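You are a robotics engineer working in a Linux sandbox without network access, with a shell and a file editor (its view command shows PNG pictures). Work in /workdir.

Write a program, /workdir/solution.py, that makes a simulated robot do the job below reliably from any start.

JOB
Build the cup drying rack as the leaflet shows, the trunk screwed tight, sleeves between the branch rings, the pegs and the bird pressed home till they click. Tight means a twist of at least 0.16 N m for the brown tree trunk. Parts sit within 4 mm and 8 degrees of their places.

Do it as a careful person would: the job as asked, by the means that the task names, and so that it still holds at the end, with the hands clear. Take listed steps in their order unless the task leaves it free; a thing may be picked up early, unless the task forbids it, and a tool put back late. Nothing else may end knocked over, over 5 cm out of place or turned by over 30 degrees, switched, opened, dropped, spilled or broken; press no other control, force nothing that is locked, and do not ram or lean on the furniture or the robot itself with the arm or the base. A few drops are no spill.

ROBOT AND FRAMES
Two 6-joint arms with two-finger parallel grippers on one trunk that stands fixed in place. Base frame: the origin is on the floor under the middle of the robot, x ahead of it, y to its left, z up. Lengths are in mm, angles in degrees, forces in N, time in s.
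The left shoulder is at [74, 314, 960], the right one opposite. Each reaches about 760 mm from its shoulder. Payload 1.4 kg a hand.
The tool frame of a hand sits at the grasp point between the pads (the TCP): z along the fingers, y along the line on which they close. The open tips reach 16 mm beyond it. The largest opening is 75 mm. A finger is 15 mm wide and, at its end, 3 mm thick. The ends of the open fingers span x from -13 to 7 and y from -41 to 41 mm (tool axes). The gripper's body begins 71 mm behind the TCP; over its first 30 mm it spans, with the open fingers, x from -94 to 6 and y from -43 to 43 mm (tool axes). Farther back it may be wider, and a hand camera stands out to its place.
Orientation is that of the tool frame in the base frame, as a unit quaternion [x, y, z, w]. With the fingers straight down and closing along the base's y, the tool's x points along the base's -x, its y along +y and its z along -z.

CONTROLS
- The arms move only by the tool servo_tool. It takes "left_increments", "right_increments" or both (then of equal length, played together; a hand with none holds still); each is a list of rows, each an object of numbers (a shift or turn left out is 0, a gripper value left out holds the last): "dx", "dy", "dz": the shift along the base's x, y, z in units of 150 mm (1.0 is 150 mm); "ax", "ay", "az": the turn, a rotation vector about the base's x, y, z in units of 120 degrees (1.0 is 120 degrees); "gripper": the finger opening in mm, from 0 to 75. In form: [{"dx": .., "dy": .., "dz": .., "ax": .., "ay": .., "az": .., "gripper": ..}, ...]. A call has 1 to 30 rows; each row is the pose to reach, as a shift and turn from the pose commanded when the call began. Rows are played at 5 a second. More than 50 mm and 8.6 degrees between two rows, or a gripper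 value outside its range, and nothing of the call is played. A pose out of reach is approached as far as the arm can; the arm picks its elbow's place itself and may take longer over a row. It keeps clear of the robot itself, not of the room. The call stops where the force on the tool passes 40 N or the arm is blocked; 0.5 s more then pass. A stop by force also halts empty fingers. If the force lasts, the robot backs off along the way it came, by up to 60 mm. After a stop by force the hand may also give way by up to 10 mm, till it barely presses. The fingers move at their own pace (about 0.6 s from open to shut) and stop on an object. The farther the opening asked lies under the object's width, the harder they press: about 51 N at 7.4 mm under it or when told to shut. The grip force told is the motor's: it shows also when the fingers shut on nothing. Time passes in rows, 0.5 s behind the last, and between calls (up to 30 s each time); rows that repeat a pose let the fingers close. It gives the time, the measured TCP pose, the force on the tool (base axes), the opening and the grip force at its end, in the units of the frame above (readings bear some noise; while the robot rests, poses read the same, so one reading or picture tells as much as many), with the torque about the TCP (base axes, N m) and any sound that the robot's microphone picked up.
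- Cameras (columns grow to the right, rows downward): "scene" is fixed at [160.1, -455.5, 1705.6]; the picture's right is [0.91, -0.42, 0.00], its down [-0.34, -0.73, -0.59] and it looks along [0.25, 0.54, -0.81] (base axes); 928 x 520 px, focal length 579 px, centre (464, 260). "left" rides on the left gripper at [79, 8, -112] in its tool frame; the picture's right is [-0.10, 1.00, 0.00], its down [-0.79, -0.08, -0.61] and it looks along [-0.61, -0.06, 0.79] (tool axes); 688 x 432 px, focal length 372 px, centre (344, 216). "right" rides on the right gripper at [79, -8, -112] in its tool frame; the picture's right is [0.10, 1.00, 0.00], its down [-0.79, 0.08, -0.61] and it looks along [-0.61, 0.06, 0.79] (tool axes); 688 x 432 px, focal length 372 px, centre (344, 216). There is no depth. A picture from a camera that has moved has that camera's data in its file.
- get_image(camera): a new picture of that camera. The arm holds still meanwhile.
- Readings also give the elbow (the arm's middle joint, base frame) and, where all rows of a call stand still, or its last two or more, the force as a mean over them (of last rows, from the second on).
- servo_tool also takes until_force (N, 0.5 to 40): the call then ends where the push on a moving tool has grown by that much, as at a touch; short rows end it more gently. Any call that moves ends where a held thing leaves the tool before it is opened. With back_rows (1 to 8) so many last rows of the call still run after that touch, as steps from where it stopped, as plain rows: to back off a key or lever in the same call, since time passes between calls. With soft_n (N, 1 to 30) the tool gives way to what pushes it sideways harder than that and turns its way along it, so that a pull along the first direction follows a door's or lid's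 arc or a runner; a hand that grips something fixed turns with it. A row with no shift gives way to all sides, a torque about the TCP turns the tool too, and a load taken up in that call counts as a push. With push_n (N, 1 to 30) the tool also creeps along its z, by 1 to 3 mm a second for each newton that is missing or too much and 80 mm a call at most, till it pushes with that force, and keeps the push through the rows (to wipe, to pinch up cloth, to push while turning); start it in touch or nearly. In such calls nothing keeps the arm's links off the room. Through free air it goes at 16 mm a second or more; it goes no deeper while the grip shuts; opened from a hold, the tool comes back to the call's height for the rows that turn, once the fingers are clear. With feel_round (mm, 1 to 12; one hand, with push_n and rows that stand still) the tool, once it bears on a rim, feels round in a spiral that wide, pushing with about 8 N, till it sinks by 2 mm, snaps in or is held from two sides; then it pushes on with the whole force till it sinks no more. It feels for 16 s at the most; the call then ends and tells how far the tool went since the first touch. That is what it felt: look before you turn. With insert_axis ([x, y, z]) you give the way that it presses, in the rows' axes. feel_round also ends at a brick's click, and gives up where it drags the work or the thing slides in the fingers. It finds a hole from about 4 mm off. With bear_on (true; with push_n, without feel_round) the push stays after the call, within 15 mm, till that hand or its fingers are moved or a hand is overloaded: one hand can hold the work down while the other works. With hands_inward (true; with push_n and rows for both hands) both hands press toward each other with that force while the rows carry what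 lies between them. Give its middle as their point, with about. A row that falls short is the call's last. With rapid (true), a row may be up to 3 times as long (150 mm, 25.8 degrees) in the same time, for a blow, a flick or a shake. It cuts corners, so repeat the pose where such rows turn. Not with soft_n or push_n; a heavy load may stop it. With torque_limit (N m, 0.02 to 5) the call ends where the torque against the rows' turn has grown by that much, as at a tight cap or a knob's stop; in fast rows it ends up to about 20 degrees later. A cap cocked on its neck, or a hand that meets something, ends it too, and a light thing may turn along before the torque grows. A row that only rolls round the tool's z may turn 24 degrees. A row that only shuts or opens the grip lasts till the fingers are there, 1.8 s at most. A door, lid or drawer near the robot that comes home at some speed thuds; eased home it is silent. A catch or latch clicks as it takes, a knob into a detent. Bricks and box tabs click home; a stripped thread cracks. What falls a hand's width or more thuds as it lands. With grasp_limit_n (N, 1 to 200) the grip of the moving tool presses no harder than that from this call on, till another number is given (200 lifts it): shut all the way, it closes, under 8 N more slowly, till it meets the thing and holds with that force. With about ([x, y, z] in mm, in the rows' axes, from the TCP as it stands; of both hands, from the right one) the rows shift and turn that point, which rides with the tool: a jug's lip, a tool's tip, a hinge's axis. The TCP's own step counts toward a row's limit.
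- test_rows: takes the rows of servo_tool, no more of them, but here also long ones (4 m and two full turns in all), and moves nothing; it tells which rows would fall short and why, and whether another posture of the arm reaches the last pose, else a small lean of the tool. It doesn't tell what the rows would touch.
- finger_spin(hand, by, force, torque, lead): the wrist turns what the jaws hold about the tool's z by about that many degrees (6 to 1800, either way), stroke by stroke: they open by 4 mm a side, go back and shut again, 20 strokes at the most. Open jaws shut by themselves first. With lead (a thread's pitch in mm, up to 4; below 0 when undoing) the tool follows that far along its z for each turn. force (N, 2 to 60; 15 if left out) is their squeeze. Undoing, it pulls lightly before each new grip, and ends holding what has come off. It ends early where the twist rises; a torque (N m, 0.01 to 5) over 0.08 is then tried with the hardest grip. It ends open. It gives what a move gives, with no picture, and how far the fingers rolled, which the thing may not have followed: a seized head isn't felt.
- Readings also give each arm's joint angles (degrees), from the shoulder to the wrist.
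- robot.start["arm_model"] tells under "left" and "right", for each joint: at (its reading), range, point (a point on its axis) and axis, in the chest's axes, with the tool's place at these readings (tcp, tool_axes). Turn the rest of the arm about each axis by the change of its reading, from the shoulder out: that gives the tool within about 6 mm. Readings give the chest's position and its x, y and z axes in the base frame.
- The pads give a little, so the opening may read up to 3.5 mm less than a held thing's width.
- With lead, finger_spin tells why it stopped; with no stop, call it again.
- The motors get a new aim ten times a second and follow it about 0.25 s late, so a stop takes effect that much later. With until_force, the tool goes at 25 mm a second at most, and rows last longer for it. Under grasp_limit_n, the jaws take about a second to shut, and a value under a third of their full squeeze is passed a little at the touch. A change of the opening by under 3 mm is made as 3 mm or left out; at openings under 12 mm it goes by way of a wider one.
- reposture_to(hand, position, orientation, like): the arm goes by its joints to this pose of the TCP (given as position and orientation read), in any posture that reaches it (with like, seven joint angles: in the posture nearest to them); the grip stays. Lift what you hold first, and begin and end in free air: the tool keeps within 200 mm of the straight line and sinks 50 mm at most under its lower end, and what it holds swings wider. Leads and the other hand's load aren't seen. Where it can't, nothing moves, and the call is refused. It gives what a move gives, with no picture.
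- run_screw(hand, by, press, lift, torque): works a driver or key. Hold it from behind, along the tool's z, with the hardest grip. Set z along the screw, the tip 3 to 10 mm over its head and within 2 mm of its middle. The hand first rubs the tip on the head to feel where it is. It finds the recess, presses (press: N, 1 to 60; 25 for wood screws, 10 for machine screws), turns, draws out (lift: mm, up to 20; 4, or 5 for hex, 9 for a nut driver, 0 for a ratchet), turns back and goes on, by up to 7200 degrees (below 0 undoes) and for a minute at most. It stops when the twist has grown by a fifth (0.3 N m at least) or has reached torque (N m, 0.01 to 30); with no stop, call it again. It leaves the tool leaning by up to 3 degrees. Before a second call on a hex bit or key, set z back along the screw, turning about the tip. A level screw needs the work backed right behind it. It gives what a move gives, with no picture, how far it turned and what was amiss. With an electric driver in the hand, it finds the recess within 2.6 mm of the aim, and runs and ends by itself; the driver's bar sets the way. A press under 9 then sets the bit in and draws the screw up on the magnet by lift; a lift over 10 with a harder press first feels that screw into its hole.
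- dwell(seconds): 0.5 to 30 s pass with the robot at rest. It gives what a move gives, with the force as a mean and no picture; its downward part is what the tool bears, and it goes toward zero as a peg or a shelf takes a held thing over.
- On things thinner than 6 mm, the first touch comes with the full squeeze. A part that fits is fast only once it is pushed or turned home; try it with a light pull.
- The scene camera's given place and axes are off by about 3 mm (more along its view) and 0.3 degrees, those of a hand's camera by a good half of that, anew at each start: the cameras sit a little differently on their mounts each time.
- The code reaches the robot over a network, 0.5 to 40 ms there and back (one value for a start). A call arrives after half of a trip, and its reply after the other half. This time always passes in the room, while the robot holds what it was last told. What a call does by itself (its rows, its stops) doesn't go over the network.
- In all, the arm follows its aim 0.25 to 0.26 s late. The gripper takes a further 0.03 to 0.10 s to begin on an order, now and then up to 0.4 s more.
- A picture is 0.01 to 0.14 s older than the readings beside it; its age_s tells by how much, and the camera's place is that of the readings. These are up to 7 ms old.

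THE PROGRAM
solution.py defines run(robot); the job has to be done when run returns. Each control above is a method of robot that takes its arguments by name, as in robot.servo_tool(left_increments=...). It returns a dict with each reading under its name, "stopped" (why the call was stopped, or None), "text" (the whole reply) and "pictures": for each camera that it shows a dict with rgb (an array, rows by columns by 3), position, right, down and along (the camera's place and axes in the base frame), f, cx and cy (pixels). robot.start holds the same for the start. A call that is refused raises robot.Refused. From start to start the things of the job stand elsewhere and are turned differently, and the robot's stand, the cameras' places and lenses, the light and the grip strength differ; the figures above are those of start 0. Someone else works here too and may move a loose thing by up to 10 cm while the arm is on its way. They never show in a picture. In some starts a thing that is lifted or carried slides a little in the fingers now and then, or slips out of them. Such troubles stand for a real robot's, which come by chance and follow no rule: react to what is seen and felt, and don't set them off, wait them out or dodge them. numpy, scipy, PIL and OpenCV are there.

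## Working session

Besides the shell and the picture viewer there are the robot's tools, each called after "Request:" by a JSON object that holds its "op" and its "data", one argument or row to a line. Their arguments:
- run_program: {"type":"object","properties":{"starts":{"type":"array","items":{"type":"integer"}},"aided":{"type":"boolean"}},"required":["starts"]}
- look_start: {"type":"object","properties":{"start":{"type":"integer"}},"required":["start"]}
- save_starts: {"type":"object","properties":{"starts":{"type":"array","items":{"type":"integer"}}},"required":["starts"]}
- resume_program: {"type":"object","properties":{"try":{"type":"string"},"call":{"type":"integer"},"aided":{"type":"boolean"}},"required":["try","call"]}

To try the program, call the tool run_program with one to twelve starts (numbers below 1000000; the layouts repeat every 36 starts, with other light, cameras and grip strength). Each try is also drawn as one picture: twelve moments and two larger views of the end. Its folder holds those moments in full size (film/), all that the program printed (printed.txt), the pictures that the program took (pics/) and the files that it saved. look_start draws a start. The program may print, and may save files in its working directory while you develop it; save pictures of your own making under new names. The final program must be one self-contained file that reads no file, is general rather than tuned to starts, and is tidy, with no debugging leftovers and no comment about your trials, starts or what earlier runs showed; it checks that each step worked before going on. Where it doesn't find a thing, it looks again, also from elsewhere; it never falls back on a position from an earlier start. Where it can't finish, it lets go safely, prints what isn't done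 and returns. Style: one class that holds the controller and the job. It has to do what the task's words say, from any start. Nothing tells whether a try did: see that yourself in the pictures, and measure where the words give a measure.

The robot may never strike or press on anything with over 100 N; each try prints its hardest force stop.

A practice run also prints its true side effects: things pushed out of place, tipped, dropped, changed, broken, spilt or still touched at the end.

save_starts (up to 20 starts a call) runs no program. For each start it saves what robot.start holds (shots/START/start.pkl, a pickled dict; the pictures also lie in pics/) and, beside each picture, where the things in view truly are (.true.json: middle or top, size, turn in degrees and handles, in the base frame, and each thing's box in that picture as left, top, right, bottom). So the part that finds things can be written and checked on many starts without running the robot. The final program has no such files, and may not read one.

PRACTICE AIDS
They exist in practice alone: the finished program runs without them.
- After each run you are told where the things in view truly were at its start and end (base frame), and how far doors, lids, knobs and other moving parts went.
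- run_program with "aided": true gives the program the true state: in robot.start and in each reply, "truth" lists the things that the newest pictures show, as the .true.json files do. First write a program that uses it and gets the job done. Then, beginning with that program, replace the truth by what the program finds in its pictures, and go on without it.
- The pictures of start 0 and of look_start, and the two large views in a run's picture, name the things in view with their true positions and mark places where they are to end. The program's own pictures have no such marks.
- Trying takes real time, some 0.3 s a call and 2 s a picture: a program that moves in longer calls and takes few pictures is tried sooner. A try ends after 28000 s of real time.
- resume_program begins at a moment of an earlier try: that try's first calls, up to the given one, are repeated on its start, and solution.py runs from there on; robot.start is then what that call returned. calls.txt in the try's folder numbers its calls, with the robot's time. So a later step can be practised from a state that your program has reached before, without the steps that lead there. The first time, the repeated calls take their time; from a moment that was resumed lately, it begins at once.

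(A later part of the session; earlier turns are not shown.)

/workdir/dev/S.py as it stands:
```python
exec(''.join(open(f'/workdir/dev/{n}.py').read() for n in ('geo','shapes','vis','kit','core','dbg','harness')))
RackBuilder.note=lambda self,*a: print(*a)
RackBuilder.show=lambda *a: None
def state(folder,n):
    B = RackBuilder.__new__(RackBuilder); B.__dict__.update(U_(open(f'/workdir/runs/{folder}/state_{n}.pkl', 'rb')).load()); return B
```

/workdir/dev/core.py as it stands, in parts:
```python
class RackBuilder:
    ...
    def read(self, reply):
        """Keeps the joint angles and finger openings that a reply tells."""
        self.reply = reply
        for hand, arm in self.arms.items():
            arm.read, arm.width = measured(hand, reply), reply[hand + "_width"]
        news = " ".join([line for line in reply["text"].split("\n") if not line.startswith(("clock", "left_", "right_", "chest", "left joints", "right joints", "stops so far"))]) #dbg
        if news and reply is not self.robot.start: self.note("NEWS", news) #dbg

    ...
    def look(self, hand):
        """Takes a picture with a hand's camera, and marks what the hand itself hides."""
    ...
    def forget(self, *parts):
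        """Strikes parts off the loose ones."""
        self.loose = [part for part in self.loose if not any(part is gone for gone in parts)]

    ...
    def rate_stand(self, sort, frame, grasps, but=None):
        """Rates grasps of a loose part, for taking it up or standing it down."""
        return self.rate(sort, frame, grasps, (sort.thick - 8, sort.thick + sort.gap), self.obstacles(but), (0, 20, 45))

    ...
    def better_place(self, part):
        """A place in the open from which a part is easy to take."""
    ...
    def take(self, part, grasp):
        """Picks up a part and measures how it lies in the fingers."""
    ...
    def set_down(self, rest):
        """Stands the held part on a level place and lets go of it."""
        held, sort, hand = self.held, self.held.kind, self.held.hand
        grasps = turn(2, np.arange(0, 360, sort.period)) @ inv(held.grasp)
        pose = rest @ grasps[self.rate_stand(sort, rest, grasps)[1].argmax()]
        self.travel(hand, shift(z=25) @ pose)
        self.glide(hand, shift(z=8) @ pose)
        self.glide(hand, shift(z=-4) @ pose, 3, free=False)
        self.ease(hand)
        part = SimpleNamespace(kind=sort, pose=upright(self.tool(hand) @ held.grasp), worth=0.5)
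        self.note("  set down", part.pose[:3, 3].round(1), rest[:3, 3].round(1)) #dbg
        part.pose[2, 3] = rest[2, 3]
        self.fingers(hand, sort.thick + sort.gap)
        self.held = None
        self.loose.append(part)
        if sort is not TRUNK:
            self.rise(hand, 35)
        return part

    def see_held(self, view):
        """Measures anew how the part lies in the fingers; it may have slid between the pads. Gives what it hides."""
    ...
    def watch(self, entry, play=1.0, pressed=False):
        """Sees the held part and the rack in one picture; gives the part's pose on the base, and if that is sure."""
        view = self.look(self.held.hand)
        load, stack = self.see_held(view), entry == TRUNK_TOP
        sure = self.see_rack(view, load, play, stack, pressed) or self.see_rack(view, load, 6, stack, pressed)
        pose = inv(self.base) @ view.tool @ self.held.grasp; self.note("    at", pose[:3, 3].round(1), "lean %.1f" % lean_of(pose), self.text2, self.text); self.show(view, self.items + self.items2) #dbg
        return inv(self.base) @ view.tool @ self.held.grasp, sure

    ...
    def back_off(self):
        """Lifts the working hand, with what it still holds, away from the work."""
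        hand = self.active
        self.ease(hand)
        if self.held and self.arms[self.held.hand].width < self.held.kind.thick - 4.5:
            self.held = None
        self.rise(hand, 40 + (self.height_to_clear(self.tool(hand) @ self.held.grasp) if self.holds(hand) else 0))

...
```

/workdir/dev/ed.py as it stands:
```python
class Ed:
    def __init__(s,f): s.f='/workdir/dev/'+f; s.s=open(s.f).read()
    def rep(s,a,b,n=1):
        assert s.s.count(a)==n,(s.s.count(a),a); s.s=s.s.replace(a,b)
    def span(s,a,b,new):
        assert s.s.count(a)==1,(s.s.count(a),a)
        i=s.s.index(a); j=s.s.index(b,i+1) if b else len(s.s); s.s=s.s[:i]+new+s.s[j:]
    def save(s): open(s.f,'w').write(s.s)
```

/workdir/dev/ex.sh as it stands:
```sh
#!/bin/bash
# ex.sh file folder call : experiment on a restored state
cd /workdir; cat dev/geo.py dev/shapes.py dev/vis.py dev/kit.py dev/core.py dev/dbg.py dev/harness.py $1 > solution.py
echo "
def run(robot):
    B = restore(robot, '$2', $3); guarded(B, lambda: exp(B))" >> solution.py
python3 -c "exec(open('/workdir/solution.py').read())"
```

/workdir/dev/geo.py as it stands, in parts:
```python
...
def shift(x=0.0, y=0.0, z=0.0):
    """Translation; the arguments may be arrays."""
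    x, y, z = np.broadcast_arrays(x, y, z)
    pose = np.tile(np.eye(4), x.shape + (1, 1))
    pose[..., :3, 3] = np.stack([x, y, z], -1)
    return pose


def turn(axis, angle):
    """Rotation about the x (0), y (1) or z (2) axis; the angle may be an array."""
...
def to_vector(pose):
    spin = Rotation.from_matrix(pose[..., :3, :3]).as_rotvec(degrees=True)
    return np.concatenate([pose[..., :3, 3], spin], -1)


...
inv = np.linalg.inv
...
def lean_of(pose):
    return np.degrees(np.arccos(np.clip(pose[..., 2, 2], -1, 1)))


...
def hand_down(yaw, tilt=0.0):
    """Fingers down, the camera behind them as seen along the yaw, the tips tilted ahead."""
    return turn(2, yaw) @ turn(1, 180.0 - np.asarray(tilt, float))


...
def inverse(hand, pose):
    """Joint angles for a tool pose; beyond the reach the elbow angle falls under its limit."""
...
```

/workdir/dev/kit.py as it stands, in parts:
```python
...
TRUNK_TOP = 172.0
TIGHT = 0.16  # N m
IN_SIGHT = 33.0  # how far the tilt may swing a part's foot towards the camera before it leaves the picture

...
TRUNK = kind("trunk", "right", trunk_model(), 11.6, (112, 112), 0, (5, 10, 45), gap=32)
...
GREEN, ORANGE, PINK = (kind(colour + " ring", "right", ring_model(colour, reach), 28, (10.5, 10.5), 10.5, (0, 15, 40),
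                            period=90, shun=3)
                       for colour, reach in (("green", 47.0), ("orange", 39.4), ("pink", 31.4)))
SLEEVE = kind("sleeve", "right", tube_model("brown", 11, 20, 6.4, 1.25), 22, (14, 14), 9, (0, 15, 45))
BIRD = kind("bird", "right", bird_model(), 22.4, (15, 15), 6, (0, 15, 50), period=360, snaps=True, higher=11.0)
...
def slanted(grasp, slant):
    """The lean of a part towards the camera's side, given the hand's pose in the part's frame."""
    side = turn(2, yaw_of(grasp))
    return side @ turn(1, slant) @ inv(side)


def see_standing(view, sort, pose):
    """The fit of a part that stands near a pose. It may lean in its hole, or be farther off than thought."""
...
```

```bash
cd /workdir/dev; python3 - <<'E'
exec(open('ed.py').read())
e=Ed('kit.py')
e.rep('''22, (14, 14), 9, (0, 15, 45))''','''22, (14, 14), 9, (0, 15, 40))''')
e.rep('''IN_SIGHT = 33.0 ''','''SIDE_ON = 47.0  # the tilt from which the camera sees a sleeve from the side, where its outline hides its lean
IN_SIGHT = 33.0 ''')
e.save()
e=Ed('core.py')
e.rep('''        """Stands the held part on a level place and lets go of it."""
        held, sort, hand = self.held, self.held.kind, self.held.hand
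        grasps = turn(2, np.arange(0, 360, sort.period)) @ inv(held.grasp)
        pose = rest @ grasps[self.rate_stand(sort, rest, grasps)[1].argmax()]
''','''        """Stands the held part on a level place and lets go of it.

        A squat part that has turned too far between the pads for that is let go leaning, and rights itself.
        """
        held, sort, hand = self.held, self.held.kind, self.held.hand
        grasp, leans = inv(held.grasp), np.arange(0, 1 if sort is TRUNK or sort.planted else 25, 4.0)
        on_edge = shift(z=sort.thick / 2 * np.sin(np.radians(leans))) @ slanted(grasp, -leans)
        grasps = turn(2, np.arange(0, 360, sort.period))[:, None] @ on_edge @ grasp
        pose = rest @ grasps.reshape(-1, 4, 4)[(self.rate_stand(sort, rest, grasps)[1] - 0.8 * leans).argmax()]
        self.note("  setting down, lean %.0f tilt %.0f" % (lean_of(pose @ held.grasp), 180 - lean_of(pose))) #dbg
''')
e.rep('''        load, stack = self.see_held(view), entry == TRUNK_TOP
''','''        load, stack = self.see_held(view), entry == TRUNK_TOP
        if self.held.kind is SLEEVE and not pressed and 180 - lean_of(self.held.grasp) > SIDE_ON:
            raise RuntimeError("the sleeve has turned in the fingers")
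''')
e.save()
E
python3 - <<'E'
exec(open('/workdir/dev/S.py').read())
import time
B=state('072_start1551',706)
for sort,tilts in ((SLEEVE,(15,35,40,45,52,57,62,70)),(PINK,(15,40,55)),(BIRD,(15,45,50,60))):
    part=[p for p in B.loose if p.kind is sort][0]
    keep=B.loose; B.forget(part)
    for t in tilts:
        g=shift(z=sort.grasps[0,0,0][2,3]-0*1)@np.eye(4)
        h={id(SLEEVE):(14,9),id(PINK):(10.5,10.5),id(BIRD):(15,6)}[id(sort)]
        g=shift(z=h[0])@hand_down(45,t)@shift(0,0,-h[1])
        held=SimpleNamespace(kind=sort,hand='right',grasp=inv(g)); B.held=held
        t0=time.time()
        rest=B.better_place(held)
        grasp, leans = inv(held.grasp), np.arange(0, 25, 4.0)
        on_edge = shift(z=sort.thick / 2 * np.sin(np.radians(leans))) @ slanted(grasp, -leans)
        grasps = turn(2, np.arange(0, 360, sort.period))[:, None] @ on_edge @ grasp
        r=B.rate_stand(sort, rest, grasps)
        k=(r[1] - 0.8 * leans).argmax()
        pose = rest @ grasps.reshape(-1, 4, 4)[k]
        print(sort.name,t,'lean %.0f hand tilt %.0f margin %.1f (unleaned %.1f)'%(lean_of(pose@held.grasp),180-lean_of(pose),r[0].flat[k],r[0][:,0].max()),(pose@held.grasp)[:3,3].round(1),inverse('right',pose).round(),'%.1fs'%(time.time()-t0))
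    B.loose=keep
E
```

```text
sleeve 15 lean 0 hand tilt 15 margin 22.6 (unleaned 22.6) [ 429.1 -147.4  749. ] [ 22.  37. 105.  23.   1.   2.] 0.4s
sleeve 35 lean 0 hand tilt 35 margin 18.2 (unleaned 23.2) [ 429.1 -147.4  749. ] [ 23.  27. 130. -12.   2.   2.] 0.3s
sleeve 40 lean 0 hand tilt 40 margin 16.1 (unleaned 21.2) [ 429.1 -147.4  749. ] [ 23.  27. 135. -22.   2.   2.] 0.3s
sleeve 45 lean 0 hand tilt 45 margin 7.8 (unleaned 7.8) [ 429.1 -147.4  749. ] [ 23.  27. 140. -32.   2.   2.] 0.3s
sleeve 52 lean 8 hand tilt 44 margin 11.9 (unleaned -2.3) [ 429.1 -147.4  750.5] [ 23.  27. 138. -29.   2.   2.] 0.3s
sleeve 57 lean 12 hand tilt 45 margin 9.8 (unleaned -1.9) [ 429.1 -147.4  751.3] [ 23.  27. 139. -31.   2.   2.] 0.2s
sleeve 62 lean 16 hand tilt 46 margin 7.6 (unleaned -1.5) [ 429.1 -147.4  752. ] [ 23.  27. 140. -33.   2.   2.] 0.2s
sleeve 70 lean 0 hand tilt 70 margin -0.1 (unleaned -0.1) [ 429.1 -147.4  749. ] [ 15.  46. 153. -88. -19.  -7.] 0.1s
pink ring 15 lean 0 hand tilt 15 margin 22.2 (unleaned 22.2) [ 429.1 -147.4  749. ] [ 22.  37. 105.  24.  -6. -22.] 0.0s
pink ring 40 lean 0 hand tilt 40 margin 17.1 (unleaned 17.1) [ 429.1 -147.4  749. ] [ 17.  28. 132. -17. -18. -22.] 0.0s
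pink ring 55 lean 12 hand tilt 43 margin 13.5 (unleaned -9.7) [ 429.1 -147.4  751.9] [ 17.  28. 135. -22. -19. -22.] 0.0s
bird 15 lean 0 hand tilt 15 margin 22.1 (unleaned 22.1) [ 429.1 -147.4  749. ] [ 22.  38. 104.  24.  -6. -22.] 0.0s
bird 45 lean 0 hand tilt 45 margin 6.7 (unleaned 6.7) [ 429.1 -147.4  749. ] [ 16.  28. 136. -26. -20. -21.] 0.0s
bird 50 lean 4 hand tilt 46 margin 4.8 (unleaned -6.7) [ 429.1 -147.4  749.8] [ 16.  28. 137. -27. -20. -21.] 0.0s
bird 60 lean 16 hand tilt 44 margin 11.9 (unleaned -33.8) [ 429.1 -147.4  752.1] [ 17.  28. 134. -23. -19. -21.] 0.0s
```

```bash
cd /workdir/dev; python3 - <<'E'
exec(open('ed.py').read())
e=Ed('core.py')
e.rep('''        pose = rest @ grasps.reshape(-1, 4, 4)[(self.rate_stand(sort, rest, grasps)[1] - 0.8 * leans).argmax()]
''','''        margins, worth = self.rate_stand(sort, rest, grasps)
        pose = rest @ grasps.reshape(-1, 4, 4)[(worth - 0.8 * leans + 50 * (margins > 0)).argmax()]
''')
e.save()
E
cat > e41.py <<'E'

def exp(B):
    real=B.rate_stand
    for sort,lean in ((SLEEVE,12),(SLEEVE,24),(PINK,16),(BIRD,16),(SLEEVE,0)):
        try:
            part=[p for p in B.loose if p.kind is sort][0]
            ok=sort.fits[0,7]; g=sort.grasps[0,7][ok]
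            g=g[B.rate_stand(sort,part.pose,g,part)[1].argmax()]
            B.note('TRY',sort.name,lean)
            B.take(part,g)
            rest=B.better_place(B.held)
            def forced(sort,frame,grasps,but=None):
                r=real(sort,frame,grasps,but)
                r[1]-=100*(np.arange(r.shape[-1])*4!=lean)
                return r
            B.rate_stand=forced
            part=B.set_down(rest)
            del B.rate_stand
            found=see_standing(B.look('right'),sort,part.pose)
            B.note('STANDS %.2f/%d'%(found.share,found.count),to_vector(inv(part.pose)@found.pose).round(1))
        except RuntimeError as e:
            B.note('TROUBLE',e); B.back_off()
E
cd ..; dev/ex.sh dev/e41.py 073_start1566 47
```

```text
(no output)
```

Request:
{"op": "resume_program", "data": {
  "try": "073_start1566",
  "call": 47,
  "aided": true
}}

```text
start 1566: the program ran to its end; ended at 253 s after 78 calls; force stops 0; side effects: none; picture: runs/077_start1566/film.png
truly, at the start (base frame, mm): green rack base middle [459.0, 77.0, 763.0], turned -32.0 degrees; white plate hoop middle [413.0, 437.0, 784.0], turned -98.0 degrees; white plate hoop middle [408.0, 397.0, 784.0], turned -98.0 degrees; white plate hoop middle [403.0, 358.0, 784.0], turned -98.0 degrees; white plate hoop middle [397.0, 318.0, 784.0], turned -98.0 degrees; blue spoon holder middle [357.0, -136.0, 775.0], turned 88.0 degrees; large green branch ring middle [551.0, -159.0, 762.0], turned 88.0 degrees; brown trunk sleeve middle [400.0, -243.0, 759.0], turned 88.0 degrees; medium orange branch ring middle [450.0, -150.0, 762.0], turned 88.0 degrees; brown trunk sleeve middle [397.0, -298.0, 759.0], turned 88.0 degrees; small pink branch ring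 middle [484.0, -277.0, 762.0], turned -44.0 degrees; short yellow peg middle [534.0, 436.0, 780.0], turned 82.0 degrees; short yellow peg middle [528.0, 386.0, 780.0], turned 82.0 degrees; short yellow peg middle [521.0, 337.0, 780.0], turned 82.0 degrees; short yellow peg middle [514.0, 287.0, 780.0], turned 82.0 degrees; tall teal peg middle [584.0, 429.0, 803.0], turned 82.0 degrees
truly, at the end (base frame, mm): green rack base middle [447.0, 76.0, 763.0], turned 50.0 degrees; white plate hoop middle [413.0, 437.0, 784.0], turned -98.0 degrees; white plate hoop middle [408.0, 397.0, 784.0], turned -98.0 degrees; white plate hoop middle [403.0, 358.0, 784.0], turned -98.0 degrees; white plate hoop middle [397.0, 318.0, 784.0], turned -98.0 degrees; blue spoon holder middle [357.0, -136.0, 775.0], turned 88.0 degrees; large green branch ring middle [551.0, -159.0, 762.0], turned 88.0 degrees; brown trunk sleeve middle [414.0, -276.0, 759.0], turned 81.0 degrees; medium orange branch ring middle [450.0, -150.0, 762.0], turned 88.0 degrees; brown trunk sleeve middle [449.0, -220.0, 759.0], turned 108.0 degrees; small pink branch ring middle [499.0, -264.0, 762.0], turned 176.0 degrees; short yellow peg middle [534.0, 436.0, 780.0], turned 82.0 degrees; short yellow peg middle [528.0, 386.0, 780.0], turned 82.0 degrees; short yellow peg middle [521.0, 337.0, 780.0], turned 82.0 degrees; short yellow peg middle [514.0, 287.0, 780.0], turned 82.0 degrees; tall teal peg middle [584.0, 429.0, 803.0], turned 82.0 degrees
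seated 0 calls 125 real 120
```

```bash
cd /workdir; grep -E "TRY|setting|set down|STANDS|TROUBLE|seen|grip" runs/077_start1566/log.txt | cut -c1-150
```

```text
  47 TRY sleeve 12
  50   seen 1.00/114 [-2.9  2.  -0.8 -0.2  0.2 -0. ]
  53   grip 20.4 off [ 1.3  0.3  0.4 -0.2  0.3 -0.1] moved [ 0.2 -0.3  0. ]
  56   setting down, lean 12 tilt 24
  61   set down [ 444.5 -216.3  750.2] [ 443.  -213.7  749. ]
  64 STANDS 1.00/111 [ 0.1  0.5  0.3 -0.2 -0.2 -0. ]
  64 TRY sleeve 24
  66   seen 0.98/113 [-1.   1.9  0.5 -0.1 -0.1  0. ]
  69   grip 20.3 off [-0.3  0.2  0.2 -0.1 -0.  -0.1] moved [0.1 0.  0. ]
  72   setting down, lean 24 tilt 18
  76   set down [ 392.9 -271.5  752. ] [ 390.9 -271.9  749. ]
  79 STANDS 1.00/110 [ 2.2  0.3 -0.1 -0.1 -0.3 -0. ]
  79 TRY pink ring 16
  82   seen 0.96/307 [ 3.5  3.1 -1.4 -0.2  0.5  0.2]
  85   grip 27.2 off [-0.5  0.   0.3 -0.1 -0.1  0. ] moved [0.1 0.  0.2]
  88   setting down, lean 16 tilt 20
  94   set down [ 492.7 -262.5  753.4] [ 491.2 -265.4  749. ]
  97 STANDS 0.92/276 [-0.5 -0.  -1.2 -0.  -0.4 -3.9]
  97 TRY bird 16
  99   seen 0.00/0 [-0.6  3.   0.1 -0.  -0.  -0.5]
 107 TROUBLE the bird was not where it had been
 110 TRY sleeve 0
 112   seen 1.00/114 [ 0.4 -2.4 -0.4 -0.3  0.1  0. ]
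 115   grip 20.3 off [ 0.2  0.4 -0.8 -0.  -0.2 -0. ] moved [-0.2  0.8  0.5]
 118   setting down, lean 0 tilt 36
 122   set down [ 409.1 -272.7  748.8] [ 407.9 -272.6  749. ]
 125 STANDS 1.00/116 [ 0.3 -0.5  0.2 -0.3  0.1  0. ]
```

```bash
cd /workdir; sed -n '/TRY bird/,/TRY sleeve 0/p' runs/077_start1566/log.txt | cut -c1-220; grep FOUND runs/073_start1566/log.txt | cut -c1-900; cd runs/077_start1566; ls pics | grep png | tr '\n' ' '; python3 - <<'E'
from PIL import Image, ImageDraw
import glob,os
num=lambda f:int(os.path.basename(f).split('_')[0])
fs=sorted(glob.glob('pics/*_right.png'),key=num)[-15:]
W,H=344,216
im=Image.new('RGB',(W*5,H*3))
for i,f in enumerate(fs):
    t=Image.open(f).convert('RGB').resize((W,H)); ImageDraw.Draw(t).text((4,4),os.path.basename(f),fill=(255,255,0)); im.paste(t,((i%5)*W,(i//5)*H))
im.save('/workdir/dev/t2.png')
E
```

```text
  97 TRY bird 16
  97 take bird [ 332. -245.  749.] tilt 35 z 20 [ 20.  12. 153. -12.  23.  38.]
  99   seen 0.00/0 [-0.6  3.   0.1 -0.  -0.  -0.5]
 103 tray [ 447. -214.   -1.]
 105 tray [ 450. -217.   -2.]
 107 tray [ 450. -214.   -2.]
 107 TROUBLE the bird was not where it had been
 110   shoulder lift 6 of 40 [22. 24. 70. 86. -0. -0.] [22. 23. 70. 86. -0.  0.]
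 110 TRY sleeve 0
  35 FOUND 20 [('gre', 548, -157, 0.92), ('sle', 395, -297, 1.0), ('sle', 397, -242, 1.0), ('hol', 353, -135, 0.94), ('pin', 481, -274, 0.91), ('bir', 332, -245, 0.82), ('tru', 560, -294, 0.7), ('ora', 443, -146, 0.93), ('yel', 526, 448, 1.0), ('tea', 566, 391, 0.95), ('tea', 575, 441, 0.88), ('hoo', 399, 408, 0.75), ('yel', 514, 398, 0.9), ('yel', 515, 348, 0.85), ('yel', 508, 298, 0.83), ('tea', 564, 342, 0.95), ('tea', 558, 292, 0.9), ('hoo', 391, 329, 0.61), ('hoo', 395, 367, 0.58), ('hoo', 406, 447, 0.68)]
063_left.png 067_right.png 074_right.png 083_right.png 086_right.png 093_right.png 101_right.png 104_right.png 111_right.png 122_right.png 124_right.png 129_right.png 131_right.png 134_right.png 140_right.png 146_right.png 154_right.png 
```

View /workdir/dev/t2.png

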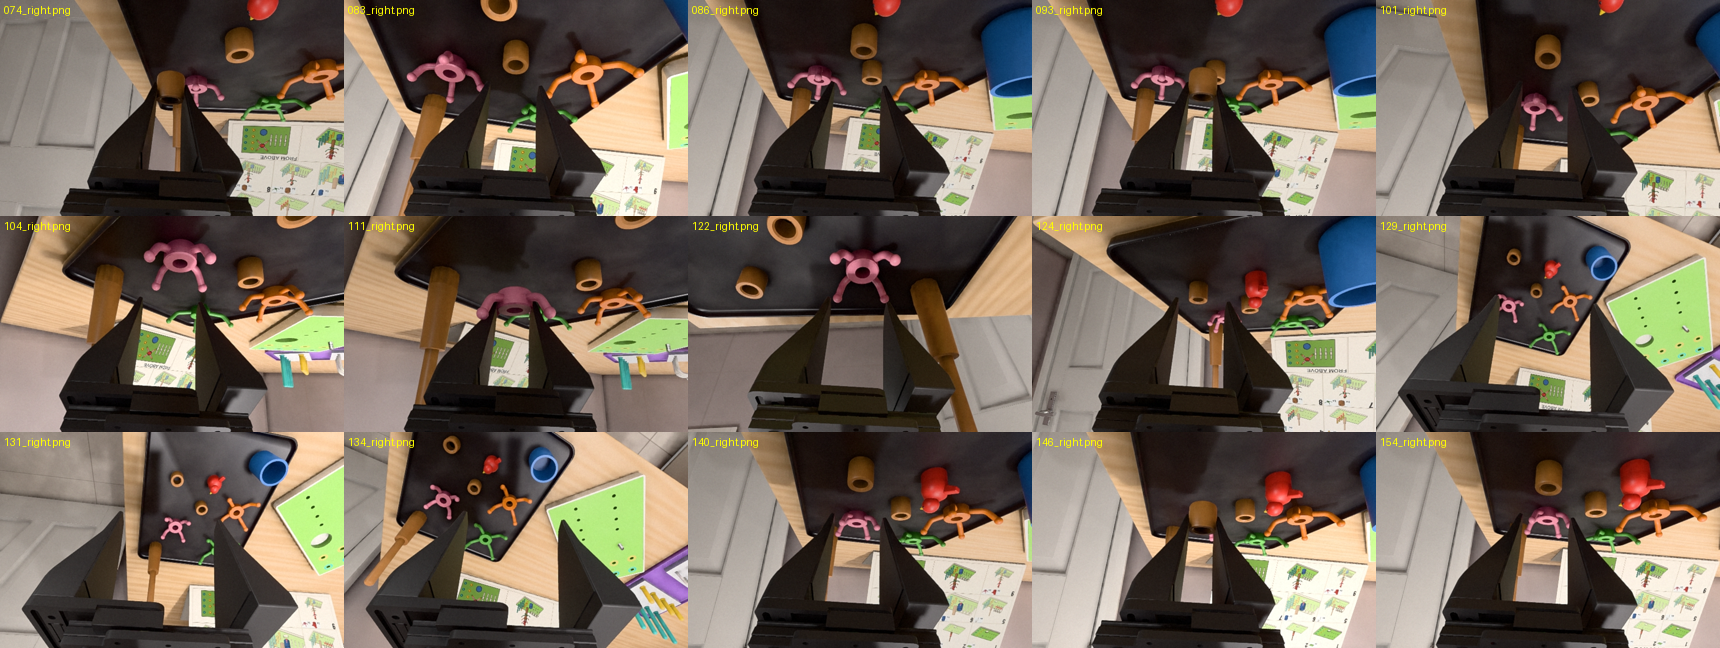

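```bash
cd /workdir; cat dev/final.sh; dev/final.sh; cp solution.py dev/final_v4.py; diff dev/final_v3.py solution.py; awk 'length>120' solution.py | wc -l; grep -c -E "dbg|note\(|open\(" solution.py; python3 -m pyflakes solution.py 2>&1 | head
```

```text
#!/bin/bash
cd /workdir; out=${1:-solution.py}
{ cat dev/geo.py dev/shapes.py dev/vis.py dev/kit.py; grep -v '#dbg$' dev/core.py; printf '\n\ndef run(robot):\n    RackBuilder(robot).build()\n'; } > $out
python3 -c "exec(open('$out').read())"
618a619
> SIDE_ON = 47.0  # the tilt from which the camera sees a sleeve from the side, where its outline hides its lean
660c661
< SLEEVE = kind("sleeve", "right", tube_model("brown", 11, 20, 6.4, 1.25), 22, (14, 14), 9, (0, 15, 45))
---
> SLEEVE = kind("sleeve", "right", tube_model("brown", 11, 20, 6.4, 1.25), 22, (14, 14), 9, (0, 15, 40))
1416c1417,1420
<         """Stands the held part on a level place and lets go of it."""
---
>         """Stands the held part on a level place and lets go of it.
> 
>         A squat part that has turned too far between the pads for that is let go leaning, and rights itself.
>         """
1418,1419c1422,1426
<         grasps = turn(2, np.arange(0, 360, sort.period)) @ inv(held.grasp)
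<         pose = rest @ grasps[self.rate_stand(sort, rest, grasps)[1].argmax()]
---
>         grasp, leans = inv(held.grasp), np.arange(0, 1 if sort is TRUNK or sort.planted else 25, 4.0)
>         on_edge = shift(z=sort.thick / 2 * np.sin(np.radians(leans))) @ slanted(grasp, -leans)
>         grasps = turn(2, np.arange(0, 360, sort.period))[:, None] @ on_edge @ grasp
>         margins, worth = self.rate_stand(sort, rest, grasps)
>         pose = rest @ grasps.reshape(-1, 4, 4)[(worth - 0.8 * leans + 50 * (margins > 0)).argmax()]
1486a1494,1495
>         if self.held.kind is SLEEVE and not pressed and 180 - lean_of(self.held.grasp) > SIDE_ON:
>             raise RuntimeError("the sleeve has turned in the fingers")
0
0
python3.13: No module named pyflakes
```

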